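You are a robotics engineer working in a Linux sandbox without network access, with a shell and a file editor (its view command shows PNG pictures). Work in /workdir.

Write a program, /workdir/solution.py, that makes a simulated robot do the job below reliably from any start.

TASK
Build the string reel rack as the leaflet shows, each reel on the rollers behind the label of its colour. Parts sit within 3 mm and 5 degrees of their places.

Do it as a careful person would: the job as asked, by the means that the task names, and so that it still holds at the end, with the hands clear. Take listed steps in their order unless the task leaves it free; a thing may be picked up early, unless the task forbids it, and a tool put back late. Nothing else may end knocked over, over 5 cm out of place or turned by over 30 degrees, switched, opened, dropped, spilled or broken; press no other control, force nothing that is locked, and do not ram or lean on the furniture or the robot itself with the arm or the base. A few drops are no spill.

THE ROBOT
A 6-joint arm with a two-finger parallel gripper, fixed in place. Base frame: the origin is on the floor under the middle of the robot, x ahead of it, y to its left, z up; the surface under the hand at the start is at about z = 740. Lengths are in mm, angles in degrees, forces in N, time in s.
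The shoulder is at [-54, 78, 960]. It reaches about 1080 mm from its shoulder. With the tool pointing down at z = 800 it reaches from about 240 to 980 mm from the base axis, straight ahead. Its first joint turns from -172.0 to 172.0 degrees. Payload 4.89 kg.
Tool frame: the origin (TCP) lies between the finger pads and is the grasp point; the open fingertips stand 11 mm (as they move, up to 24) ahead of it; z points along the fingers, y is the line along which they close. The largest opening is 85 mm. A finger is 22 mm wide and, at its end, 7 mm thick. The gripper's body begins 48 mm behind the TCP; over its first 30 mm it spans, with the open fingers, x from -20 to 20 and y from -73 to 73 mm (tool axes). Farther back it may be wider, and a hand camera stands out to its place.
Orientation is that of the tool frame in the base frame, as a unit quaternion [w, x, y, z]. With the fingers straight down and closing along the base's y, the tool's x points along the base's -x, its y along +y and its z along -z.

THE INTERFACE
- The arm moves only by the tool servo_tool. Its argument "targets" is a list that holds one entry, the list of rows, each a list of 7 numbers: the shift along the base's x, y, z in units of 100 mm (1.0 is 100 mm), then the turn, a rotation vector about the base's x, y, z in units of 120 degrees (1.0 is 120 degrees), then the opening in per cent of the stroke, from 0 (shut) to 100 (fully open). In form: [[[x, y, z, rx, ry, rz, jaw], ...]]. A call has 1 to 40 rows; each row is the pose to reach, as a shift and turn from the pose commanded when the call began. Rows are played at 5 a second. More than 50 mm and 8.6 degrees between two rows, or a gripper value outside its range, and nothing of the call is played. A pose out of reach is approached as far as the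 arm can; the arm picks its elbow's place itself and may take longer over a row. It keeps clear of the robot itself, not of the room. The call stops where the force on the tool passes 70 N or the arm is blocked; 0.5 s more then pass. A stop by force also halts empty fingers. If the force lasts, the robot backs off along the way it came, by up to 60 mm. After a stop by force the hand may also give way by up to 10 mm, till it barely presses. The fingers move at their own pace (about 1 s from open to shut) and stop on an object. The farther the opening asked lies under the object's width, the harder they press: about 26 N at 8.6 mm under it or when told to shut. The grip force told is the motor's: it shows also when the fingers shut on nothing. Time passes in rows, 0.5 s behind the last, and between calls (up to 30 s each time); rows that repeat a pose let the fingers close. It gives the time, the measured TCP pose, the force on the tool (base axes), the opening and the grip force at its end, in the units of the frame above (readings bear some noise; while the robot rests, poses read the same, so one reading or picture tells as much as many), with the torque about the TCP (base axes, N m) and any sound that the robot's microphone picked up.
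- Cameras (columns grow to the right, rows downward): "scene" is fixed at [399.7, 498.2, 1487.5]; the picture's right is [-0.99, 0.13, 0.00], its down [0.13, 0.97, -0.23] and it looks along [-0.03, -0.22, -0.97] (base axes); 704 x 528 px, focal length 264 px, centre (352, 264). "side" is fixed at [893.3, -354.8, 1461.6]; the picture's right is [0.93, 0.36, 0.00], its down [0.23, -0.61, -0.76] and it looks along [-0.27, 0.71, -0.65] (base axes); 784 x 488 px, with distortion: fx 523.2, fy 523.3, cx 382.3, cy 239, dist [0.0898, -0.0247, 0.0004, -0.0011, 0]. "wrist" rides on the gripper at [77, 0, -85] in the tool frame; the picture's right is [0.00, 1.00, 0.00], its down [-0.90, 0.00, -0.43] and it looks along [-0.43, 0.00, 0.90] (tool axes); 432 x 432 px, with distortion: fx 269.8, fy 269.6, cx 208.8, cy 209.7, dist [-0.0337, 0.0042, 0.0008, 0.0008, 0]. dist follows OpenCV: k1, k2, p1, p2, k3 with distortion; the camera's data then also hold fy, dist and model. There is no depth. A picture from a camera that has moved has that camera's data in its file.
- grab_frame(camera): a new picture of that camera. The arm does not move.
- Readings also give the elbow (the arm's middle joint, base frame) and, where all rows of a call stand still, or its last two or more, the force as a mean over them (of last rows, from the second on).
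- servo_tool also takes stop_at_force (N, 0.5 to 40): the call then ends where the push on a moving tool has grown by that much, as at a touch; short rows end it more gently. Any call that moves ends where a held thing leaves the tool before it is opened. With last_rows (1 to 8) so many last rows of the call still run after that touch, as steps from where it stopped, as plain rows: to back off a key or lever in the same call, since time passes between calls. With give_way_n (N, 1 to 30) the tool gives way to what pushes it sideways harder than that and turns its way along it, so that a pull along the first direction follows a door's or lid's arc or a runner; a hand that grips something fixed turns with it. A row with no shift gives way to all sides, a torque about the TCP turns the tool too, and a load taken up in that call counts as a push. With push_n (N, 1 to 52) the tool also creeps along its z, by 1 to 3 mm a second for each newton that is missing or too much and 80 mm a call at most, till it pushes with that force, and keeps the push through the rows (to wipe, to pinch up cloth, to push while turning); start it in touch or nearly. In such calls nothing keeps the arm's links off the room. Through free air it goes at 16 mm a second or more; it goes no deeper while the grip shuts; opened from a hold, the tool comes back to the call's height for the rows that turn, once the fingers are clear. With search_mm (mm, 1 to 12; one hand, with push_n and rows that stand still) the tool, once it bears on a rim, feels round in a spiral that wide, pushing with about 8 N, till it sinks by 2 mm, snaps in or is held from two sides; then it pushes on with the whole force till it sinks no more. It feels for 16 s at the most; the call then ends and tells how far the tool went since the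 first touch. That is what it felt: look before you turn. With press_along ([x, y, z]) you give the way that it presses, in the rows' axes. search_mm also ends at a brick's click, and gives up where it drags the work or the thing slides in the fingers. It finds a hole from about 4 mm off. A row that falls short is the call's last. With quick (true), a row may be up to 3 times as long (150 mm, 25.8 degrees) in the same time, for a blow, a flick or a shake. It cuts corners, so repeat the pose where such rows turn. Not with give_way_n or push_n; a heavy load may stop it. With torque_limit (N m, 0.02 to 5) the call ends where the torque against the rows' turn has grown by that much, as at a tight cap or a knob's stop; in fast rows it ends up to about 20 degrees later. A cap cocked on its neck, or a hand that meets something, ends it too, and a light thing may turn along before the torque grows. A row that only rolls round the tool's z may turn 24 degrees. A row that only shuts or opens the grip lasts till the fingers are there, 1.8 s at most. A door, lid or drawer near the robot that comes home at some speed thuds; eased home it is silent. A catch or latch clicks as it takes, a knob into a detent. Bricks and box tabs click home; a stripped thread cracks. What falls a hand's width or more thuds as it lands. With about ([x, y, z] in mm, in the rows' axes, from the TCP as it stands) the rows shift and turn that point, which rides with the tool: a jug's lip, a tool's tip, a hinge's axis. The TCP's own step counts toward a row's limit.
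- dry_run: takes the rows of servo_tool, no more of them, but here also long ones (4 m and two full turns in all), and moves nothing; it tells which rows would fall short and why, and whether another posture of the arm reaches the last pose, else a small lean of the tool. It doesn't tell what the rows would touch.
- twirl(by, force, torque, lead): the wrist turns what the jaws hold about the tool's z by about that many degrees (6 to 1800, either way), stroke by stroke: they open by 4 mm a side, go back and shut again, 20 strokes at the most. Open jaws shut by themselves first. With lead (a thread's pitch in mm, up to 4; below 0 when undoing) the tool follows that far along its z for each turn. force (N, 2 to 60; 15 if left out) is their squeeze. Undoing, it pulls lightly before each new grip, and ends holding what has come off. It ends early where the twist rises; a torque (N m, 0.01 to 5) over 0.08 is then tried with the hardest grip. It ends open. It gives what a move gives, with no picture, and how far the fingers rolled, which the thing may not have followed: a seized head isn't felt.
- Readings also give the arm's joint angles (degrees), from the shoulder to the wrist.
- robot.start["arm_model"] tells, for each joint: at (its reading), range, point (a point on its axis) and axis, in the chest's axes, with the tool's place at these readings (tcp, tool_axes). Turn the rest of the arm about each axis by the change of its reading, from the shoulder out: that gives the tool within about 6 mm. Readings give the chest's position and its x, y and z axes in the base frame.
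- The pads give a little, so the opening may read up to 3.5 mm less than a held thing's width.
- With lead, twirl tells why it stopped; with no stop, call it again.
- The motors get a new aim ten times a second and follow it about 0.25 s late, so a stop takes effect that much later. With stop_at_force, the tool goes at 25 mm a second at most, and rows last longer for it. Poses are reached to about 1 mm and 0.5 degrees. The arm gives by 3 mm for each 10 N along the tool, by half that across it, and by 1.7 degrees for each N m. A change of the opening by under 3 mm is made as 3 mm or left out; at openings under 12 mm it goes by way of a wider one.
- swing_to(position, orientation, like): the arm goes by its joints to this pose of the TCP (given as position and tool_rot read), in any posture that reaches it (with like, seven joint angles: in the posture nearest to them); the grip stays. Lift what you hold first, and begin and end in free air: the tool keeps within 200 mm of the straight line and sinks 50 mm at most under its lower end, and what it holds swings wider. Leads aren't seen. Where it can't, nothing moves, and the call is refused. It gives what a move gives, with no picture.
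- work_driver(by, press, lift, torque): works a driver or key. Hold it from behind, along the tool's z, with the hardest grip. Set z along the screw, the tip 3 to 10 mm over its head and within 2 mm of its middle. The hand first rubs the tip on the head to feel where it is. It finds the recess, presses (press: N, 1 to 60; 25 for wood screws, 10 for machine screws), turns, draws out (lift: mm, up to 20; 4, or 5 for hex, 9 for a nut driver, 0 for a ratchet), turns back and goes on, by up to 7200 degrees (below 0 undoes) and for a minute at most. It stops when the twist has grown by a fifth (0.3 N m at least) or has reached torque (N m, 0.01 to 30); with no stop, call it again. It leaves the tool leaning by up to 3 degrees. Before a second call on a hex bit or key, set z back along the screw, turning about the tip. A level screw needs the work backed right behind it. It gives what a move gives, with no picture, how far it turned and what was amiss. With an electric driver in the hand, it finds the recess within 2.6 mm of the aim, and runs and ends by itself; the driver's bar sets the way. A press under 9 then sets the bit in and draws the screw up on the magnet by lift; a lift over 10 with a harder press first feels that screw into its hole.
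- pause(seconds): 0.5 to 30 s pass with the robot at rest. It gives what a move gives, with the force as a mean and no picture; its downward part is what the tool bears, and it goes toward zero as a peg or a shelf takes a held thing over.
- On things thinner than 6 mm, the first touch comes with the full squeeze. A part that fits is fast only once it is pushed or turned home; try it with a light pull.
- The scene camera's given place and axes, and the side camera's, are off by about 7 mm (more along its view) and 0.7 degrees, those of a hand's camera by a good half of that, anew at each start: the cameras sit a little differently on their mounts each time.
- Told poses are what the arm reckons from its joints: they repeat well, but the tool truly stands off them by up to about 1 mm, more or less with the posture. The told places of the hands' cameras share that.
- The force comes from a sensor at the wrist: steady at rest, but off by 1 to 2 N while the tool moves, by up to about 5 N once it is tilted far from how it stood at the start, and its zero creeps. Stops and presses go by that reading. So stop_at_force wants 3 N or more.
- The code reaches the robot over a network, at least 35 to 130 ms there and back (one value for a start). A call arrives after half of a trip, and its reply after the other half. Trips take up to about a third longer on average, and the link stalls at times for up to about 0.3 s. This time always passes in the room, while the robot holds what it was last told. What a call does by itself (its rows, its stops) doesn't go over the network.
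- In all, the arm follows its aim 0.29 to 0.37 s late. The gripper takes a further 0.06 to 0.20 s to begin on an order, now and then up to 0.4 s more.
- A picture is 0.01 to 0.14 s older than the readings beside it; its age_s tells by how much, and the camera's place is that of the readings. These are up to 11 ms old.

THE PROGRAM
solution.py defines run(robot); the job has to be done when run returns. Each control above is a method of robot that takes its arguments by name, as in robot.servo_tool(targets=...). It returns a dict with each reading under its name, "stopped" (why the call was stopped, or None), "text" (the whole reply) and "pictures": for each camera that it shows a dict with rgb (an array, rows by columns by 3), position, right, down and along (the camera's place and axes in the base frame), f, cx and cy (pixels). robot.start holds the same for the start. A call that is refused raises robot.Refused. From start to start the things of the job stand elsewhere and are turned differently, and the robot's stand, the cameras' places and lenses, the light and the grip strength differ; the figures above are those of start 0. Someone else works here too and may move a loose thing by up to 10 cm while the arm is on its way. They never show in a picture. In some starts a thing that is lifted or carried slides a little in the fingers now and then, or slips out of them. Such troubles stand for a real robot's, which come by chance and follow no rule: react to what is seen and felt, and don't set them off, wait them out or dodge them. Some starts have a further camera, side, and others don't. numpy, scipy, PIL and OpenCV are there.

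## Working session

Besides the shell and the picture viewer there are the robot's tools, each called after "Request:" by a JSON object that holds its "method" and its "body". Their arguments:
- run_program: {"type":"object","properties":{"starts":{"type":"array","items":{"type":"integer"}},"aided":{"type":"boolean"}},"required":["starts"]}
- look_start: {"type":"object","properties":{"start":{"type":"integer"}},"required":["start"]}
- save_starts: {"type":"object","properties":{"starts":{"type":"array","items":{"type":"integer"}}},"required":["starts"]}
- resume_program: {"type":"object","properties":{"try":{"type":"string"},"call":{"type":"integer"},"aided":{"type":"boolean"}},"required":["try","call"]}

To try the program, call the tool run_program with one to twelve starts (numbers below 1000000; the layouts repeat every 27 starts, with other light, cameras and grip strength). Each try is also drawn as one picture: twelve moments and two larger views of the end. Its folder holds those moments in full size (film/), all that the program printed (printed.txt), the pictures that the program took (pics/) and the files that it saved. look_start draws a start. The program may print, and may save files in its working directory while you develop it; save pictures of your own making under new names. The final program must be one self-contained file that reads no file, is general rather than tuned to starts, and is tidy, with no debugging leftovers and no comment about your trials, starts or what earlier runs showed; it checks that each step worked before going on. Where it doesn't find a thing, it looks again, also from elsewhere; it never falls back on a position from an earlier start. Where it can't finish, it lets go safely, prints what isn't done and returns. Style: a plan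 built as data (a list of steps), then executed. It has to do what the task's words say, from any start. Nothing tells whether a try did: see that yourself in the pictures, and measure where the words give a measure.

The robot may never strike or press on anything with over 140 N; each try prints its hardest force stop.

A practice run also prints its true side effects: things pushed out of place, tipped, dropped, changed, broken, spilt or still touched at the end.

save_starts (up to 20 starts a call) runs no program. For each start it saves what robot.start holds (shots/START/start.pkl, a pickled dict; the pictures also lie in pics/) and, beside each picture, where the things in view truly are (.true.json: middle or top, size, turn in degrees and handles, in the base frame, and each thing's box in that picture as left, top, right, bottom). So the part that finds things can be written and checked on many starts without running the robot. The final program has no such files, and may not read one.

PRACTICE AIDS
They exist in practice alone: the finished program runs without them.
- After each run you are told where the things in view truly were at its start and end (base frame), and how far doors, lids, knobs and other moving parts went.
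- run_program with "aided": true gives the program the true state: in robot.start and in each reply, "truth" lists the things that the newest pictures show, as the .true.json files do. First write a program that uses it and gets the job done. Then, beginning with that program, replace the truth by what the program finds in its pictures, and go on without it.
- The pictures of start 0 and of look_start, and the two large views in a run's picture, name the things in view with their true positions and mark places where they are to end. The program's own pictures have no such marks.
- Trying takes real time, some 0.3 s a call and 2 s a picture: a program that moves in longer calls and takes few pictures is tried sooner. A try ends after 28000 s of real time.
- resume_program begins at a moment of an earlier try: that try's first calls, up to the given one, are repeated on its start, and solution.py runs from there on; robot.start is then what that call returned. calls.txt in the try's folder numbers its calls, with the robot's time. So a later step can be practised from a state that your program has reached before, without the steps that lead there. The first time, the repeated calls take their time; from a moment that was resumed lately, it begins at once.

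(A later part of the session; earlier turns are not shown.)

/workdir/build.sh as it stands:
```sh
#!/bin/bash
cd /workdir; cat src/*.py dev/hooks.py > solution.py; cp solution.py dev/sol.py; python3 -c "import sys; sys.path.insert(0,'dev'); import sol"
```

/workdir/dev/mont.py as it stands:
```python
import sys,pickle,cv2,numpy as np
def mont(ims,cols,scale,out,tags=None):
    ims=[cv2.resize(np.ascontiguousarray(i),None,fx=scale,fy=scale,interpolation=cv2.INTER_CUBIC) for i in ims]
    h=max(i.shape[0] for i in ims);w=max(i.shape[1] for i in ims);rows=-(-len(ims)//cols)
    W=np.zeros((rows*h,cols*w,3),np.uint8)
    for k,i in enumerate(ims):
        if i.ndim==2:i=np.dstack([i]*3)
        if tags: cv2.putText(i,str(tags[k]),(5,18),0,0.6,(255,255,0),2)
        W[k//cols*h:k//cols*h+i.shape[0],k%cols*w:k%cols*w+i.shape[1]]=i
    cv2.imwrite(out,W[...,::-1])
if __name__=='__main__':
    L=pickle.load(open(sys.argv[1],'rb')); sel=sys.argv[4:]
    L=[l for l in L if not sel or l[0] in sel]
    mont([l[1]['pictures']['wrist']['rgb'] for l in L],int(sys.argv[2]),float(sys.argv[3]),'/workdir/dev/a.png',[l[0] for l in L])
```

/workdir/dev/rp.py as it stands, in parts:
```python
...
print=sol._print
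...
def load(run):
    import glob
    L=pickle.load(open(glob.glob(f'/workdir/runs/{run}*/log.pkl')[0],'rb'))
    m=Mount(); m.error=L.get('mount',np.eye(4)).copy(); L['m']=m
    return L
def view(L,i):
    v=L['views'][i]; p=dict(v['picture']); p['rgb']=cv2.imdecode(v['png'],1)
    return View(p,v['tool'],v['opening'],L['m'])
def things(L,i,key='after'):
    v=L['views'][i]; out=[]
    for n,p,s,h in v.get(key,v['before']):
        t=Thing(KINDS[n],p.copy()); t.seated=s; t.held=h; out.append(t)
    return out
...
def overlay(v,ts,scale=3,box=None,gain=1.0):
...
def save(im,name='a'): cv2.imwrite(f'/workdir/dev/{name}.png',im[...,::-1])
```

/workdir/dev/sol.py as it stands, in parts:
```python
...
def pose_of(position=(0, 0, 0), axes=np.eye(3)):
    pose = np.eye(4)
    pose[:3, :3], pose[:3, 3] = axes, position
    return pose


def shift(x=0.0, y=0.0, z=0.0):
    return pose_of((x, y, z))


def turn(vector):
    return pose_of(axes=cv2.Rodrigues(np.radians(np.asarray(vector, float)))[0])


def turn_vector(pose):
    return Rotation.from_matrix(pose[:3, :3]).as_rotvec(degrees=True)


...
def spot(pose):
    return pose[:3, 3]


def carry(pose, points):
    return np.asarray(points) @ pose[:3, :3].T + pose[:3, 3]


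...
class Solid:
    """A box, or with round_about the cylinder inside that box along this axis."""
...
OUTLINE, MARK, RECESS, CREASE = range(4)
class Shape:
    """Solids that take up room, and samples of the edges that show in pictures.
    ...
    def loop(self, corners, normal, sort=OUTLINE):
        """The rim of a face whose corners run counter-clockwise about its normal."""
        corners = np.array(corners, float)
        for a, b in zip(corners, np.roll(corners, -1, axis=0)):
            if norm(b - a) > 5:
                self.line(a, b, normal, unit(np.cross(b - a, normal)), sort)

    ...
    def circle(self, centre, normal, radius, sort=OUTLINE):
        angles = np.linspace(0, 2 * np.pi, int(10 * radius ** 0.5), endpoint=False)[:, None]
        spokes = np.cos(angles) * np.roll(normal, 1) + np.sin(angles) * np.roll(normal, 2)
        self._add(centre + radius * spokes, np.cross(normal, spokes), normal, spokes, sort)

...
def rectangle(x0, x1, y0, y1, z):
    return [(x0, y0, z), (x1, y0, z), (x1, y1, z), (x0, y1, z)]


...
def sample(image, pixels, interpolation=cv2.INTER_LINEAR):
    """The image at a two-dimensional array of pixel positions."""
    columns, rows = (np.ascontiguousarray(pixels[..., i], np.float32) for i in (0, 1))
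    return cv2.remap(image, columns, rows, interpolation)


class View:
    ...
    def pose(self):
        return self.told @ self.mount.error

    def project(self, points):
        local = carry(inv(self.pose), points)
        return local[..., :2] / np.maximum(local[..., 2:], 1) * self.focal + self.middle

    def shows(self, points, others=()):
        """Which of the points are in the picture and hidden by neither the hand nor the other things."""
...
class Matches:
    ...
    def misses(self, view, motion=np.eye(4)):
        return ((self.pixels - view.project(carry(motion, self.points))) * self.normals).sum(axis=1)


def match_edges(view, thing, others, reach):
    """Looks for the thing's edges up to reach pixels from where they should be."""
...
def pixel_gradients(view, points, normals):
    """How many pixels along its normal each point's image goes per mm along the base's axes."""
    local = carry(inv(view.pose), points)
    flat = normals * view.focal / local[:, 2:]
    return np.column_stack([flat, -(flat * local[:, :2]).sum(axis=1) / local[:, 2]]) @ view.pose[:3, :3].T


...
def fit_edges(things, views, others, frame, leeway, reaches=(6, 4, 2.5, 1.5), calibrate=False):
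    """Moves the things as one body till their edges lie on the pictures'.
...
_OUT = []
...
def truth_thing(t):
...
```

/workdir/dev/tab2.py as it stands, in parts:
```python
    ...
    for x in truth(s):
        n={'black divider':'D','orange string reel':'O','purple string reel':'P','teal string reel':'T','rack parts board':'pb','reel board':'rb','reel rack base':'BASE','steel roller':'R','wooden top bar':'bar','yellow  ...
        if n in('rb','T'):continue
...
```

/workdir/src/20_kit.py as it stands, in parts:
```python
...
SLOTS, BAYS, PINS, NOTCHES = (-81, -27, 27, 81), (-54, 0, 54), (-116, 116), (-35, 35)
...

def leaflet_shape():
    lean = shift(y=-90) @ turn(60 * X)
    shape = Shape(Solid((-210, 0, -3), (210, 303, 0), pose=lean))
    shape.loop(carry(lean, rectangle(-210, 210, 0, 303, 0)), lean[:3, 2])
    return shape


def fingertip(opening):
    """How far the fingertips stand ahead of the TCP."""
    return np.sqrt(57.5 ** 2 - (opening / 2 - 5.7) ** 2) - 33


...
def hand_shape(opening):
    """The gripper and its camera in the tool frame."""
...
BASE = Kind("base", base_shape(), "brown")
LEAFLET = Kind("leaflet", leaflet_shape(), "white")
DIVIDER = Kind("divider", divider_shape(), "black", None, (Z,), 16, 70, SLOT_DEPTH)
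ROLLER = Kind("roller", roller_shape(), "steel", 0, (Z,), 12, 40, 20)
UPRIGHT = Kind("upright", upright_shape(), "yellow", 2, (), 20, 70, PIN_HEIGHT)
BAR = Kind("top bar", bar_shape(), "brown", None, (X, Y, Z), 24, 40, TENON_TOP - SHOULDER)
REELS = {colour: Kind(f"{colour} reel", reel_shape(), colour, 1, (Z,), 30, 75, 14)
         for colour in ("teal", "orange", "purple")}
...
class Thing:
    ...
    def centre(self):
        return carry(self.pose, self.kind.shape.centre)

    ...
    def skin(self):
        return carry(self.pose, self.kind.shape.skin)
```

```bash
cd /workdir; python3 - <<'E'
p='src/20_kit.py'; s=open(p).read()
old=s[s.index("def leaflet_shape"):s.index("def fingertip")]
s=s.replace(old,'''def leaflet_shape():
    lean = shift(0, -96.5, 5) @ turn(60 * X)
    shape = Shape(Solid((-210, 0, -3), (210, 300, 0), pose=lean), Solid((-205, 30, 0), (205, 96, 170)))
    shape.loop(carry(lean, rectangle(-210, 210, 0, 300, 0)), lean[:3, 2], MARK)
    return shape


''')
open(p,'w').write(s)
E
./build.sh; cd dev; cat > px.py <<'E'
from rp import *
import glob,collections
runs=[r.split('/')[-1] for r in sorted(glob.glob('../runs/008*')+glob.glob('../runs/009*')+glob.glob('../runs/010*'))]
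rng=np.random.default_rng(0); D=[]
names=['black','steel','yellow','teal','orange','purple','brown','white','wood','table','bar','lteal','lorange','lpurple']
for ri,r in enumerate(runs):
    L=load(r)
    for i in range(8):
        v=view(L,i); ts=things(L,7); tr=[t for j in range(8) for t in L['views'][j]['truth']]
        if not any(t.kind is LEAFLET for t in ts): ts+=[sol.truth_thing(t) for t in tr if 'leaflet' in t['name']][:1]
        im=cv2.GaussianBlur(v.rgb,(0,0),0.7); lum=im.mean(2); bg=cv2.morphologyEx(cv2.medianBlur(lum.astype(np.uint8),7),cv2.MORPH_CLOSE,np.ones((61,61),np.uint8))
        def add(n,P,oth):
            P=P[v.shows(P,oth)]
            if len(P):
                P=P[rng.permutation(len(P))[:150]]; q=v.project(P)[None]; c=sample(im,q)[0]; b=sample(bg,q)[0]
                D.append(np.column_stack([np.full(len(P),ri),np.full(len(P),i),np.full(len(P),names.index(n)),c,b]))
        U=lambda lo,hi:rng.uniform(lo,hi,(200,3))
        for t in ts:
            o=[x for x in ts if x is not t]; k=t.kind
            if k is DIVIDER and t.pose[2,2]>.9: add('black',carry(t.pose,U((-50,-4,-26),(50,4,10))[:60]),o)
            if k is ROLLER: add('steel',carry(t.pose,U((-85,-3,-1),(85,3,1))[:80]),o)
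            if k is UPRIGHT: add('yellow',carry(t.pose,U((-4,-4,5),(4,4,130))[:80]),o)
            if k is BAR and t.pose[2,2]>.99: add('bar',carry(t.pose,U((-100,-8,6),(100,8,7))),o)
            if k is BASE:
                add('brown',carry(t.pose,U((-130,-65,0),(130,66,0))),o)
                for n,x in zip(('lteal','lorange','lpurple'),BAYS): add(n,carry(t.pose,U((x-22,-89,0),(x+22,-79,0))[:40]),o)
                P=U((-300,-300,0),(300,300,0))+(*t.centre[:2],740); 
            if k is LEAFLET: add('white',carry(t.pose@k.shape.solids[0].pose,U((-200,-140,1),(200,140,1))),o)
            if k in REELS.values():
                a=rng.uniform(-.9,.9,150); add(k.colour,carry(t.pose,np.column_stack([56*np.sin(a),rng.uniform(-11,11,150),56*np.cos(a)])),o)
        pb=[t for t in tr if t['name']=='rack parts board'][0]; B=pose_of([*pb['centre'][:2],748])@turn(pb['yaw']*Z)
        add('wood',carry(B,U((-130,-145,0),(130,145,0))),ts)
        add('table',carry(B,np.vstack([U((-450,-215,-8),(170,-180,-8)),U((145,-150,-8),(200,300,-8))[:60],U((-500,165,-8),(200,260,-8))])),ts)
np.save('px.npy',np.vstack(D))
E
python3 px.py; cat > t.py <<'E'
import numpy as np,cv2
np.set_printoptions(suppress=True,precision=2,linewidth=200)
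D=np.load('px.npy'); names=['black','steel','yellow','teal','orange','purple','brown','white','wood','table','bar','lteal','lorange','lpurple']
rgb=D[:,3:6].copy()
for r in np.unique(D[:,0]):
    ref=[np.median(D[(D[:,0]==r)&(D[:,1]==i)&(D[:,2]==9),3:6],0) for i in range(8) if ((D[:,0]==r)&(D[:,1]==i)&(D[:,2]==9)).any()]
    m=np.median(ref,0); print(int(r),m,np.mean(ref,1).round(), np.std(np.array(ref)/np.mean(ref,1)[:,None],0))
    rgb[D[:,0]==r]/=m/m.mean()
hsv=cv2.cvtColor((rgb/255).astype(np.float32)[None],cv2.COLOR_RGB2HSV)[0]
for k,n in enumerate(names):
    s=D[:,2]==k; q=[3,25,50,75,97]
    print(f'{n:8}','H',np.percentile((hsv[s,0]+30)%360-30,q).round(),'S',np.percentile(hsv[s,1],q),'V',np.percentile(hsv[s,2],q),'rel',np.percentile(D[s,3:6].mean(1)/D[s,6],q))
E
python3 t.py
```

```text
0 [104.84 108.04 108.34] [154. 114. 110.  90.  90. 101. 133. 105.] [0.03 0.   0.03]
1 [147.08 147.28 144.22] [154. 113. 113. 128. 146. 169. 155.] [0. 0. 0.]
2 [115.16 114.03 103.14] [124. 101.  87.  92.  79. 128. 130. 121.] [0.02 0.01 0.02]
3 [105.24 104.72  97.3 ] [110.  84.  85.  69. 103. 110. 102.] [0.01 0.   0.  ]
4 [100.7   99.86  94.48] [113.  86.  85.  93.  98. 138. 114.] [0.02 0.   0.02]
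5 [95.83 93.28 79.3 ] [127.  88.  92.  79.  81.  90. 102.  88.] [0.03 0.01 0.02]
6 [106.03 105.9   92.07] [108.  86.  94.  78. 118. 110. 101.] [0.01 0.   0.01]
7 [93.81 95.43 92.29] [115.  87.  79.  79.  87. 109. 101. 112.] [0.02 0.01 0.01]
8 [81.57 82.4  78.73] [99. 76. 79. 58. 81. 97. 83.] [0.02 0.01 0.02]
9 [97.91 98.84 91.1 ] [118.  91.  81.  84.  74. 117. 105. 100.] [0.04 0.01 0.03]
10 [132.01 133.01 122.32] [158. 118. 129. 101.  87. 134. 153. 129.] [0.02 0.01 0.01]
11 [133.21 129.16 113.88] [146. 115.  90.  90.  89. 142. 136. 136.] [0.01 0.01 0.01]
12 [130.42 121.02  97.25] [150. 101. 104.  94.  74. 128. 141. 132.] [0.01 0.   0.  ]
13 [109.29 107.11  93.55] [118.  91.  92.  80.  88. 123. 114. 115.] [0. 0. 0.]
14 [114.48 114.25 103.32] [130. 106. 106. 107. 103. 115. 117. 115.] [0. 0. 0.]
black    H [-19.  19.  27.  42. 317.] S [0.03 0.06 0.13 0.29 0.56] V [0.05 0.08 0.1  0.14 0.25] rel [0.12 0.2  0.27 0.38 0.61]
steel    H [-20.  15.  23.  28. 316.] S [0.04 0.07 0.15 0.22 0.31] V [0.22 0.27 0.34 0.51 0.74] rel [0.58 0.71 0.87 1.1  1.38]
yellow   H [34. 36. 38. 40. 41.] S [0.64 0.79 0.84 0.86 0.91] V [0.22 0.31 0.37 0.42 0.55] rel [0.3  0.41 0.57 0.72 0.96]
teal     H [190. 193. 194. 194. 197.] S [0.3  0.51 0.56 0.6  0.69] V [0.35 0.46 0.56 0.65 0.89] rel [0.63 0.77 0.84 0.92 1.02]
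orange   H [21. 23. 24. 24. 26.] S [0.42 0.59 0.63 0.66 0.74] V [0.45 0.56 0.64 0.73 0.96] rel [0.65 0.78 0.84 0.91 1.  ]
purple   H [262. 266. 267. 268. 280.] S [0.21 0.33 0.37 0.39 0.49] V [0.28 0.44 0.54 0.62 0.88] rel [0.56 0.76 0.84 0.92 1.02]
brown    H [ 7. 14. 16. 18. 21.] S [0.19 0.31 0.38 0.44 0.59] V [0.14 0.29 0.37 0.44 0.6 ] rel [0.34 0.72 0.84 0.93 1.01]
white    H [ -9.   5.  13.  20. 275.] S [0.05 0.07 0.09 0.21 0.49] V [0.09 0.42 0.6  0.69 0.84] rel [0.26 0.6  0.95 1.   1.02]
wood     H [26. 28. 29. 30. 32.] S [0.35 0.4  0.43 0.46 0.52] V [0.22 0.36 0.44 0.52 0.65] rel [0.54 0.8  0.89 0.97 1.02]
table    H [-11.  29.  92. 217. 305.] S [0.   0.01 0.02 0.05 0.27] V [0.2  0.32 0.4  0.47 0.61] rel [0.58 0.95 0.99 1.   1.02]
bar      H [11. 16. 19. 21. 23.] S [0.26 0.35 0.47 0.54 0.62] V [0.21 0.3  0.36 0.42 0.52] rel [0.58 0.69 0.76 0.84 0.96]
lteal    H [185. 192. 194. 195. 197.] S [0.24 0.41 0.48 0.55 0.66] V [0.32 0.5  0.61 0.69 0.84] rel [0.77 0.94 1.01 1.08 1.21]
lorange  H [20. 21. 22. 23. 28.] S [0.38 0.5  0.57 0.64 0.76] V [0.42 0.6  0.72 0.8  0.93] rel [0.79 0.96 1.02 1.09 1.19]
lpurple  H [264. 268. 270. 274. 295.] S [0.19 0.28 0.33 0.38 0.46] V [0.3  0.47 0.56 0.66 0.87] rel [0.73 0.91 1.01 1.1  1.25]
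```

```bash
cd /workdir/dev; cat > t.py <<'E'
from rp import *
import glob
runs=[r.split('/')[-1] for r in sorted(glob.glob('../runs/009*')+glob.glob('../runs/010*'))]
for r in runs:
    L=load(r); out=[]; b0=[t for t in things(L,8) if t.kind is BASE][0].pose; last=None
    for i in range(8,len(L['views'])):
        ts=things(L,i); b=[t for t in ts if t.kind is BASE][0]; v=view(L,i)
        if sum(t.seated for t in ts)<9 or norm((spot(v.tool)-b.centre)[:2])>130: continue
        h=next((t.kind.name[0] for t in ts if t.held),'-')
        f=fit_edges([b],[v],[t for t in ts if t is not b],b.pose,(2,2,.1,.02,.02,1),(3,2,1.5)); d=inv(b0)@f.motion@b.pose
        out.append(f"{h}({d[0,3]:.1f},{d[1,3]:.1f},{turn_vector(d)[2]*2:.1f}|{f.samples},{f.support*100:.0f})")
    print(r[4:],*out)
E
python3 t.py
```

```text
start1 -(-0.2,-0.0,-0.1|92,85) u(0.1,-0.5,-0.2|82,94) u(0.2,-0.4,-0.2|52,94) -(-0.1,0.2,-0.1|86,86) u(0.2,0.1,0.0|82,95) u(-0.8,-0.4,0.1|54,96) -(-0.3,-0.2,-0.0|86,84) t(0.4,-0.4,-0.6|64,92) -(-0.1,-0.1,-0.0|80,89)
start2 -(-0.5,-0.4,0.1|105,94) u(0.9,-0.8,-0.0|82,96) u(0.9,-0.4,-0.2|50,100) -(-0.3,-0.4,0.1|105,96) u(-0.3,-0.5,0.0|82,98) u(-0.5,-0.7,0.2|51,88) -(-0.2,-0.3,-0.0|82,95) t(0.0,-0.1,0.1|71,92) -(-0.3,-0.3,0.0|74,93)
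start11 -(-0.0,-0.2,-0.1|85,87) u(-0.7,-0.0,-0.0|67,87) u(-0.2,0.0,0.3|37,81) -(0.3,-0.3,-0.1|85,89) -(0.4,-0.2,-0.1|94,89) -(-0.0,-0.6,-0.2|103,89) -(0.5,-0.3,-0.1|117,90)
start13 -(-0.3,0.2,-0.1|101,91) u(0.4,-0.5,-0.1|82,93) u(0.1,-0.6,-0.3|50,90) -(-0.1,-0.0,-0.1|86,79) u(-0.5,-0.0,-0.1|82,99) u(-0.5,-0.3,0.0|49,88) -(-0.0,0.0,-0.1|86,76) t(-0.1,-0.5,-0.6|69,90) -(-0.0,-0.1,-0.2|80,84)
start15 -(0.4,-0.6,0.2|80,100) u(0.8,-0.2,0.0|62,97) u(0.6,-0.2,0.1|37,100) -(0.1,-0.4,0.2|80,100) u(-1.0,-0.4,-0.0|66,89) u(-0.0,-0.5,0.2|37,100) -(0.3,-0.4,0.1|75,100) t(-0.7,-0.3,-0.2|70,91) -(0.0,-0.0,0.1|90,96)
start16 -(-0.5,-0.4,0.1|106,89) u(0.6,-0.4,-0.0|82,96) u(0.6,-0.4,-0.1|54,93) -(-0.2,-0.5,0.0|105,92) u(-0.7,-0.3,-0.1|82,100) u(-0.5,-0.4,0.2|53,87) -(-0.5,-0.5,0.0|84,88) t(-0.1,-0.3,-0.0|55,98) -(-0.6,-0.3,0.1|77,88)
start17 -(0.0,-0.2,0.1|88,100) u(0.2,-0.5,0.4|117,97) u(-0.3,-0.4,0.1|71,100) -(0.0,-0.1,0.1|65,100) t(0.0,-0.4,0.3|75,91) -(-0.0,-0.4,0.1|67,100)
start23 -(-0.1,-0.1,-0.1|90,88) u(0.5,0.1,-0.2|82,95) u(0.3,-0.7,-0.2|51,96) -(0.1,-0.3,-0.1|85,86) u(0.4,-0.2,-0.2|82,99) u(-0.4,-0.3,0.1|49,92) -(-0.0,-0.2,-0.1|85,87) t(-0.1,-0.5,-0.2|70,91) -(0.4,-0.1,-0.2|80,89)
start24 -(0.1,-0.2,-0.1|108,86) u(0.3,-0.2,-0.1|82,95) u(0.3,-0.4,-0.3|46,98) -(-0.2,-0.1,-0.1|84,85) u(-0.8,-0.2,0.0|82,99) u(-0.3,-0.6,0.2|49,92) -(0.1,-0.3,-0.1|84,85)
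start26 -(0.5,-0.1,0.2|87,99) u(0.4,-0.8,-0.0|61,100) u(0.3,-0.4,0.2|37,97) -(0.9,-0.0,0.3|63,98) u(1.0,-0.1,0.7|67,100) u(0.4,0.6,0.3|37,100) -(0.8,0.2,0.2|63,97) t(0.1,-0.4,0.0|74,88) -(0.8,-0.0,0.2|65,97)
start3 -(-0.0,-0.3,0.1|107,87) u(0.6,-0.4,-0.0|82,95) u(0.5,-0.2,-0.0|55,95) -(-0.3,-0.3,0.1|107,91) u(-0.7,0.1,-0.2|82,99) u(-0.3,-0.2,-0.1|54,94) -(-0.2,-0.6,0.1|84,88) t(0.4,-0.4,0.2|74,100) -(-0.5,0.5,0.5|74,89)
start6 -(0.2,-0.2,-0.1|94,99) u(0.4,-0.2,-0.2|60,98) u(0.4,-0.1,-0.2|38,100) -(0.5,-0.5,0.1|75,93) u(-0.2,0.2,0.3|67,96) u(-0.7,0.2,0.3|36,100) -(0.8,-0.5,0.1|70,99) t(-0.0,-0.6,-0.3|75,89) -(0.4,-0.4,0.1|67,96)
start7 -(0.4,-0.0,0.1|88,100) u(0.4,-0.5,-0.2|65,97) u(0.4,-0.2,-0.1|38,100) -(0.7,-0.0,-0.0|64,100) u(-0.4,-0.1,0.0|68,91) u(-0.5,0.1,0.1|38,100) -(0.7,0.1,-0.1|65,100) t(0.1,-0.2,-0.3|71,82) -(0.4,-0.0,-0.0|64,98)
start8 -(-0.2,-0.2,-0.1|107,92) u(0.2,-0.9,-0.2|82,96) u(0.3,0.1,0.4|53,85) -(0.1,-0.2,-0.0|107,95) u(-0.5,0.3,-0.2|82,100) u(-0.4,-0.1,0.0|55,95) -(-0.1,0.0,-0.1|84,93) t(-0.4,-0.0,-0.0|50,98) -(0.0,-0.5,-0.0|79,85)
```

```bash
cd /workdir/dev; cat > t.py <<'E'
from rp import *
import glob,collections
runs=[r.split('/')[-1] for r in sorted(glob.glob('../runs/009*')+glob.glob('../runs/010*'))]
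R=collections.defaultdict(list); PP=collections.defaultdict(list)
for r in runs:
    L=load(r); ids=[0,1,2,3,4,5,6,7,9,10]; vs=[view(L,i) for i in ids]; ts=things(L,7); b=[t for t in ts if t.kind is BASE][0]
    f=fit_edges([b],vs[:8],[t for t in ts if t is not b],b.pose,(8,8,1,.1,.1,3),(2.5,1.5,1.5),True); b.pose=f.motion@b.pose
    print(round(b.pose[2,3],2),sol._OUT[-1][4:],end='; ')
    for i,v in zip(ids[5:],vs[5:]):
        o=[t for t in things(L,i) if t.kind is not BASE]
        f=fit_edges([b],[v],o,b.pose,(1,1,1,.1,.1,1),(2,1.5)); c=Thing(BASE,f.motion@b.pose)
        if i==9: print((spot(c.pose)-spot(b.pose))@v.tool[:3,:3])
        m=match_edges(v,c,o,2); loc=carry(inv(c.pose),m.points); g=pixel_gradients(v,m.points,m.normals)@c.pose[:3,:3]; res=m.misses(v)
        for p,e,ok,so,gg in zip(loc,res,m.found,m.sorts,g):
            if not ok: continue
            if so==1: PP[int(np.sign(p[0]))].append([gg[0],gg[1],norm(gg[:2]),e]); continue
            ax=int(abs(gg[1])>abs(gg[0])); R[(int(so),ax,round(float(p[ax]),1))].append(e/gg[ax])
for k in sorted(R): print(k,len(R[k]),np.percentile(R[k],[15,50,85]))
for k in PP:
    A=np.array(PP[k]); A=A[abs(A[:,3])<1]; print(k,np.linalg.lstsq(A[:,:3],A[:,3])[0])
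E
python3 t.py
```

```text
761.56 swell 0.07; [ 0.13  0.31 -0.75]
761.35 swell 0.09; [-0.35  0.26 -0.57]
760.34 swell 0.08; [ 0.39  0.13 -0.22]
759.77 swell 0.12; [ 0.15  0.3  -0.89]
761.17 swell 0.15; [ 0.33  0.12 -0.47]
761.65 swell 0.08; [-0.12  0.25 -0.07]
760.28 swell 0.16; [ 0.06  0.16 -0.53]
761.48 swell 0.05; [ 0.14  0.14 -0.21]
760.69 swell 0.09; [ 0.02  0.15 -0.28]
759.89 swell 0.13; [ 0.22 -0.19 -0.76]
761.48 swell 0.15; [-0.14  0.13 -0.44]
760.61 swell 0.14; [-0.03 -0.39 -0.75]
761.04 swell 0.11; [ 0.    0.08 -0.65]
760.63 swell 0.11; [-0.32  0.05 -0.56]
(0, 0, -135.0) 2196 [-0.26 -0.09  0.08]
(0, 0, 135.0) 1747 [-0.01  0.12  0.3 ]
(0, 1, -91.9) 2748 [-0.64 -0.14  0.73]
(0, 1, 70.1) 2587 [-0.07  0.1   0.32]
(2, 0, -89.7) 1154 [-0.03  0.07  0.19]
(2, 0, -72.3) 1141 [-0.39  0.01  0.44]
(2, 0, -35.7) 1837 [-0.41 -0.05  0.14]
(2, 0, -18.3) 1866 [-0.13  0.05  0.38]
(2, 0, 18.3) 1868 [-0.42 -0.07  0.22]
(2, 0, 35.7) 1889 [-0.12  0.04  0.31]
(2, 0, 72.3) 1711 [-0.37 -0.02  0.39]
(2, 0, 89.7) 1568 [-0.21 -0.08  0.04]
(2, 1, -55.6) 2012 [-0.15  0.01  0.17]
(2, 1, 55.6) 2000 [-0.09  0.05  0.21]
-1 [-0.22  0.01 -0.  ]
1 [ 0.21 -0.01 -0.08]
```

```bash
cd /workdir/dev; cat > t.py <<'E'
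from rp import *
L=load('010_start11')
for i,(n,kw,r) in enumerate(L['calls']):
    if n=='servo_tool' and r['stopped'] and kw.get('stop_at_force')==5 and 90<i<125: print(i,r['position'],r['grip_width'],r['wrist_force'],r['tool_rot'])
ids=[1,2,3,4,6,7]+list(range(20,30)); ts=things(L,25); 
vs=[view(L,i) for i in ids if not any(t.held for t in things(L,i))]
b=[t for t in ts if t.kind is BAR][0]; ro=[t for t in ts if t.kind is ROLLER and not t.seated][0]
for a in (0,-46):
    c=Thing(BAR,b.pose@turn(a*X)); f=fit_edges([c],vs,[t for t in ts if t is not b],c.pose,(3,3,3,8,2,2)); c.pose=f.motion@c.pose
    q=inv(ro.pose)@c.pose; print(f.support,spot(q),turn_vector(q),spot(ro.pose)); print(carry(q,[(0,y,z) for y in(-12,12) for z in (-7,7)]))
v=view(L,25); im=overlay(v,[],8,(130,225,290,330),2.2)
for s in hand_shape(round(L['views'][25]['opening'])).solids[5:7]:
    for p in v.project(carry(v.tool,s.skin(100))): cv2.circle(im,(int((p[0]+.5-130)*8),int((p[1]+.5-225)*8)),3,(255,0,0),-1)
save(im)
E
python3 t.py
```

```text
94 [525.0, 328.7, 816.7] 11.5 [0.3, -0.1, 0.4] [0.001, -0.306, 0.952, 0.0]
102 [271.8, 526.3, 780.3] 18.9 [-0.1, 0.0, 1.1] [0.033, 0.92, -0.383, 0.081]
109 [272.4, 526.2, 780.8] 19.2 [0.2, 0.0, 1.0] [0.033, 0.92, -0.382, 0.081]
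116 [272.1, 526.2, 780.7] 18.9 [-0.2, -0.3, 1.0] [0.033, 0.92, -0.383, 0.078]
0.9042098840756558 [-1.81 31.24  1.04] [23.35 -0.06  0.03] [272.07 526.86 758.18]
[[ -1.8   22.99 -10.14]
 [ -1.81  17.44   2.71]
 [ -1.82  45.03  -0.63]
 [ -1.83  39.48  12.22]]
0.5233532934131736 [-2.37 30.04 -1.68] [-8.35 -0.9  -0.  ] [272.07 526.86 758.18]
[[ -2.28  17.15  -6.86]
 [ -2.5   19.18   6.98]
 [ -2.25  40.89 -10.35]
 [ -2.47  42.93   3.5 ]]
```

View /workdir/dev/a.png

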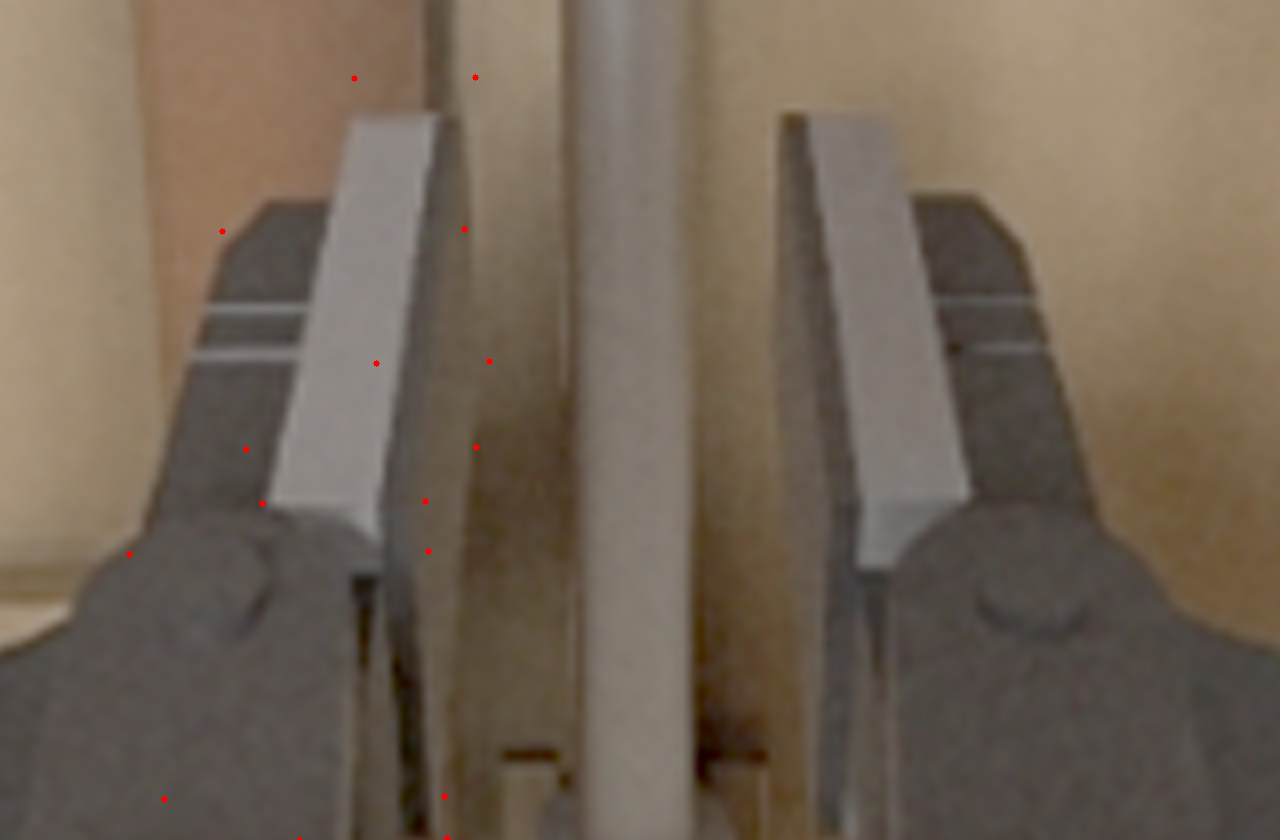

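```bash
cd /workdir && ls -la . src dev runs && cat build.sh && cat src/00* 2>/dev/null; cat src/10_geometry.py
```

```text
.:
total 84
drwxr-xr-x  8 agent agent  4096 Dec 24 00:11 .
drwxr-xr-x 22 root  root   4096 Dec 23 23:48 ..
-rwxr-xr-x  1 agent agent   155 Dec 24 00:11 build.sh
drwxr-xr-x  2 agent agent  4096 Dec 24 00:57 dev
drwxr-xr-x  2 agent agent  4096 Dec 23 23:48 pics
drwxr-xr-x 22 agent agent  4096 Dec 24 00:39 runs
drwxr-xr-x 29 agent agent  4096 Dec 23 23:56 shots
-rw-r--r--  1 agent agent 47898 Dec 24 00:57 solution.py
drwxr-xr-x  2 agent agent  4096 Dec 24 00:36 src
drwxr-xr-x  3 agent agent  4096 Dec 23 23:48 start0

dev:
total 20884
drwxr-xr-x 2 agent agent    4096 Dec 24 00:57 .
drwxr-xr-x 8 agent agent    4096 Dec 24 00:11 ..
-rw-r--r-- 1 agent agent  740099 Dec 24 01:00 a.png
-rw-r--r-- 1 agent agent 1238266 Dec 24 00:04 b.png
-rw-r--r-- 1 agent agent    1026 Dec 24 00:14 fake.py
-rw-r--r-- 1 agent agent    2636 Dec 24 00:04 geo.py
-rw-r--r-- 1 agent agent    2278 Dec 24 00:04 geo_base.py
-rw-r--r-- 1 agent agent    4468 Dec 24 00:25 hooks.py
-rw-r--r-- 1 agent agent    1722 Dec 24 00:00 lib0.py
-rw-r--r-- 1 agent agent 4528232 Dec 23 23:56 m0.png
-rw-r--r-- 1 agent agent 4284558 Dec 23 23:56 m1.png
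-rw-r--r-- 1 agent agent 4650492 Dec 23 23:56 m2.png
-rw-r--r-- 1 agent agent     831 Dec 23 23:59 mont.py
-rw-r--r-- 1 agent agent     488 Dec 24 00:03 proj.py
-rw-r--r-- 1 agent agent 5756256 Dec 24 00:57 px.npy
-rw-r--r-- 1 agent agent    2504 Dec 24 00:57 px.py
-rw-r--r-- 1 agent agent    1247 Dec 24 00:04 rect.py
-rw-r--r-- 1 agent agent    1569 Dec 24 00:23 rp.py
-rw-r--r-- 1 agent agent     418 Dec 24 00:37 show.py
-rw-r--r-- 1 agent agent   47898 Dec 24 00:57 sol.py
-rw-r--r-- 1 agent agent    1002 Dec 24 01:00 t.py
-rw-r--r-- 1 agent agent     642 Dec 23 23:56 tab.py
-rw-r--r-- 1 agent agent   46477 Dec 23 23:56 tab.txt
-rw-r--r-- 1 agent agent     876 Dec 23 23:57 tab2.py
-rw-r--r-- 1 agent agent     288 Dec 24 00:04 x0.npy

runs:
total 88
drwxr-xr-x 22 agent agent 4096 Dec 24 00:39 .
drwxr-xr-x  8 agent agent 4096 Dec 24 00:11 ..
drwxr-xr-x  3 agent agent 4096 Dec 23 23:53 002_start1
drwxr-xr-x  4 agent agent 4096 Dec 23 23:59 004_start0
drwxr-xr-x  4 agent agent 4096 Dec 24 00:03 005_start0
drwxr-xr-x  4 agent agent 4096 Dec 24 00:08 006_start0
drwxr-xr-x  4 agent agent 4096 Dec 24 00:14 007_start0
drwxr-xr-x  4 agent agent 4096 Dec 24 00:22 008_start0
drwxr-xr-x  4 agent agent 4096 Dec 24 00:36 009_start1
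drwxr-xr-x  4 agent agent 4096 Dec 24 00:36 009_start2
drwxr-xr-x  4 agent agent 4096 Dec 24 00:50 010_start11
drwxr-xr-x  4 agent agent 4096 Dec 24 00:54 010_start13
drwxr-xr-x  4 agent agent 4096 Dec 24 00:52 010_start15
drwxr-xr-x  4 agent agent 4096 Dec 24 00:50 010_start16
drwxr-xr-x  4 agent agent 4096 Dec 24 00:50 010_start17
drwxr-xr-x  4 agent agent 4096 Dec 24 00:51 010_start23
drwxr-xr-x  4 agent agent 4096 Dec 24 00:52 010_start24
drwxr-xr-x  4 agent agent 4096 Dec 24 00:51 010_start26
drwxr-xr-x  4 agent agent 4096 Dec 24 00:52 010_start3
drwxr-xr-x  4 agent agent 4096 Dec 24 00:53 010_start6
drwxr-xr-x  4 agent agent 4096 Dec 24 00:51 010_start7
drwxr-xr-x  4 agent agent 4096 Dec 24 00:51 010_start8

src:
total 60
drwxr-xr-x 2 agent agent  4096 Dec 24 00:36 .
drwxr-xr-x 8 agent agent  4096 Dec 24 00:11 ..
-rw-r--r-- 1 agent agent  8688 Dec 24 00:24 10_geometry.py
-rw-r--r-- 1 agent agent  6137 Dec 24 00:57 20_kit.py
-rw-r--r-- 1 agent agent  8170 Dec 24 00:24 30_vision.py
-rw-r--r-- 1 agent agent  6225 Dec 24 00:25 50_arm.py
-rw-r--r-- 1 agent agent  3122 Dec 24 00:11 60_grips.py
-rw-r--r-- 1 agent agent 11088 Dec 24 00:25 70_build.py
#!/bin/bash
cd /workdir; cat src/*.py dev/hooks.py > solution.py; cp solution.py dev/sol.py; python3 -c "import sys; sys.path.insert(0,'dev'); import sol"
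"""Builds the string reel rack: dividers, rollers, reels, uprights, top bar.

Things are found with the wrist camera, first by colour and then by laying the edges of their
models on the pictures. Lengths are in mm, angles in degrees, poses are 4 x 4 matrices.
"""
import functools
import itertools
from dataclasses import dataclass, field

import cv2
import numpy as np
from numpy.linalg import inv, norm
from scipy.spatial.transform import Rotation

TABLE = 740.0
FULL_OPENING = 85.0
X, Y, Z = np.eye(3)


class Setback(Exception):
    """A step went wrong and may be tried again."""


# ---------------------------------------------------------------- poses

def pose_of(position=(0, 0, 0), axes=np.eye(3)):
    pose = np.eye(4)
    pose[:3, :3], pose[:3, 3] = axes, position
    return pose


def shift(x=0.0, y=0.0, z=0.0):
    return pose_of((x, y, z))


def turn(vector):
    return pose_of(axes=cv2.Rodrigues(np.radians(np.asarray(vector, float)))[0])


def turn_vector(pose):
    return Rotation.from_matrix(pose[:3, :3]).as_rotvec(degrees=True)


def twist(six):
    return shift(*six[:3]) @ turn(six[3:])


def spot(pose):
    return pose[:3, 3]


def carry(pose, points):
    return np.asarray(points) @ pose[:3, :3].T + pose[:3, 3]


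def unit(vectors):
    return vectors / np.maximum(norm(vectors, axis=-1, keepdims=True), 1e-9)


def bearing(vector):
    return np.degrees(np.arctan2(vector[1], vector[0]))


def wrap(angle):
    return (angle + 180) % 360 - 180


def angle_between(a, b):
    return np.degrees(np.arccos(np.clip(unit(a) @ unit(b), -1, 1)))


def aligning(a, b):
    """The shortest turn that takes direction a to direction b."""
    return turn(unit(np.cross(a, b)) * angle_between(a, b))


# ---------------------------------------------------------------- shapes

class Solid:
    """A box, or with round_about the cylinder inside that box along this axis."""

    def __init__(self, low, high, round_about=None, pose=np.eye(4)):
        low, high = np.array(low, float), np.array(high, float)
        self.pose = pose @ pose_of((low + high) / 2)
        self.inverse = inv(self.pose)
        self.half = abs(high - low) / 2
        self.axis = round_about
        self.across = [] if round_about is None else [i for i in range(3) if i != round_about]
        self.flat = [i for i in range(3) if i not in self.across]
        self.radius = self.half[self.across[0]] if self.across else 0.0

    def distance(self, points):
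        local = carry(self.inverse, points)
        beyond = abs(local[:, self.flat]) - self.half[self.flat]
        if self.across:
            beyond = np.column_stack([beyond, norm(local[:, self.across], axis=1) - self.radius])
        return norm(np.maximum(beyond, 0), axis=1) + np.minimum(beyond.max(axis=1), 0)

    def hides(self, points, eye, grow):
        """Which of the points lie behind the solid, grown on all sides, as seen from the eye."""
        start = carry(self.inverse, points)
        way = carry(self.inverse, eye) - start + 1e-9
        half = self.half[self.flat] + grow
        walls = np.stack([(side * half - start[:, self.flat]) / way[:, self.flat] for side in (-1, 1)])
        enter, leave = walls.min(axis=0).max(axis=1), walls.max(axis=0).min(axis=1)
        if self.across:
            start, way = start[:, self.across], way[:, self.across]
            a, b = (way * way).sum(axis=1), (start * way).sum(axis=1)
            root = np.sqrt(np.maximum(b * b - a * ((start * start).sum(axis=1) - (self.radius + grow) ** 2), 0))
            enter, leave = np.maximum(enter, (-b - root) / a), np.minimum(leave, (-b + root) / a)
        return np.maximum(enter, 0) < np.minimum(leave, 1)

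    def skin(self, spacing):
        """Points all over the surface."""
        ticks = [np.linspace(-1, 1, 1 + int(np.ceil(2 * half / spacing))) for half in self.half]
        for i in self.across:
            ticks[i] = np.linspace(-1, 1, max(5, len(ticks[i])))
        grid = np.stack(np.meshgrid(*ticks), axis=-1).reshape(-1, 3)
        grid = grid[abs(grid).max(axis=1) == 1]
        if self.across:
            section = grid[:, self.across]
            grid[:, self.across] = unit(section) * abs(section).max(axis=1, keepdims=True)
        return carry(self.pose, grid * self.half)


OUTLINE, MARK, RECESS, CREASE = range(4)


class Shape:
    """Solids that take up room, and samples of the edges that show in pictures.

    An edge sample holds its point, its tangent, the normals of its two faces and its sort.
    """

    def __init__(self, *solids):
        self.solids = list(solids)
        self.limbed = []
        self.edges = np.zeros((0, 13))
        self.skin = np.vstack([solid.skin(7) for solid in solids])
        self.centre = (self.skin.min(axis=0) + self.skin.max(axis=0)) / 2
        self.radius = norm(self.skin - self.centre, axis=1).max()

    def _add(self, points, tangents, first, second, sort):
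        columns = [np.broadcast_to(column, points.shape) for column in (points, tangents, first, second)]
        self.edges = np.vstack([self.edges, np.column_stack(columns + [np.full(len(points), sort)])])

    def line(self, a, b, first, second, sort=OUTLINE):
        length = norm(b - a)
        steps = np.linspace(1.5, length - 1.5, int(1.6 * length ** 0.6))
        self._add(a + steps[:, None] * unit(b - a), unit(b - a), first, second, sort)

    def loop(self, corners, normal, sort=OUTLINE):
        """The rim of a face whose corners run counter-clockwise about its normal."""
        corners = np.array(corners, float)
        for a, b in zip(corners, np.roll(corners, -1, axis=0)):
            if norm(b - a) > 5:
                self.line(a, b, normal, unit(np.cross(b - a, normal)), sort)

    def prism(self, corners, normal, depth):
        """All edges of the body that reaches from a face to this depth behind it."""
        corners = np.array(corners, float)
        self.loop(corners, normal)
        self.loop(corners[::-1] - depth * normal, -normal)
        sides = unit(np.cross(np.roll(corners, -1, axis=0) - corners, normal))
        for corner, before, after in zip(corners, np.roll(sides, 1, axis=0), sides):
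            if np.cross(before, after) @ normal > 0:
                self.line(corner, corner - depth * normal, before, after)

    def circle(self, centre, normal, radius, sort=OUTLINE):
        angles = np.linspace(0, 2 * np.pi, int(10 * radius ** 0.5), endpoint=False)[:, None]
        spokes = np.cos(angles) * np.roll(normal, 1) + np.sin(angles) * np.roll(normal, 2)
        self._add(centre + radius * spokes, np.cross(normal, spokes), normal, spokes, sort)

    def cylinders(self, *solids):
        for solid in solids:
            self.limbed.append(solid)
            for normal in (solid.pose[:3, solid.axis], -solid.pose[:3, solid.axis]):
                self.circle(spot(solid.pose) + normal * solid.half[solid.axis], normal, solid.radius)

    def distance(self, points):
        return np.min([solid.distance(points) for solid in self.solids], axis=0)

    def hides(self, points, eye, grow):
        return np.any([solid.hides(points, eye, grow) for solid in self.solids], axis=0)

    def contour(self, eye):
        """Points, tangents, outward directions and sorts of the edges seen from the eye."""
        points, tangents, first, second, sorts = np.split(self.edges, [3, 6, 9, 12], axis=1)
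        facing = np.array([(unit(eye - points) * normal).sum(axis=1, keepdims=True) for normal in (first, second)])
        sorts = np.where((sorts == OUTLINE) & (facing.min(axis=0) > 0.12), CREASE, sorts)
        shown = np.where(sorts == OUTLINE, facing.prod(axis=0) < 0, facing[0] > 0)[:, 0]
        rows = [np.hstack([points, tangents, second + first * (sorts == OUTLINE), sorts])[shown]]
        for solid in self.limbed:
            axis, half = solid.pose[:3, solid.axis], solid.half[solid.axis]
            toward = np.cross(axis, np.cross(eye - spot(solid.pose), axis))
            share = solid.radius / max(norm(toward), solid.radius)
            steps = np.linspace(1.2 - half, half - 1.2, int(1.6 * (2 * half) ** 0.6))
            for side in (-1, 1) if share < 1 else ():
                out = share * unit(toward) + side * np.sqrt(1 - share ** 2) * np.cross(axis, unit(toward))
                limb = spot(solid.pose) + solid.radius * out + steps[:, None] * axis
                rows.append(np.hstack([limb, np.tile([*axis, *out, OUTLINE], (len(limb), 1))]))
        rows = np.vstack(rows)
        rows = rows[~self.hides(rows[:, :3], eye, -0.15)]
        return rows[:, :3], rows[:, 3:6], rows[:, 6:9], rows[:, 9]


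def rectangle(x0, x1, y0, y1, z):
    return [(x0, y0, z), (x1, y0, z), (x1, y1, z), (x0, y1, z)]
```

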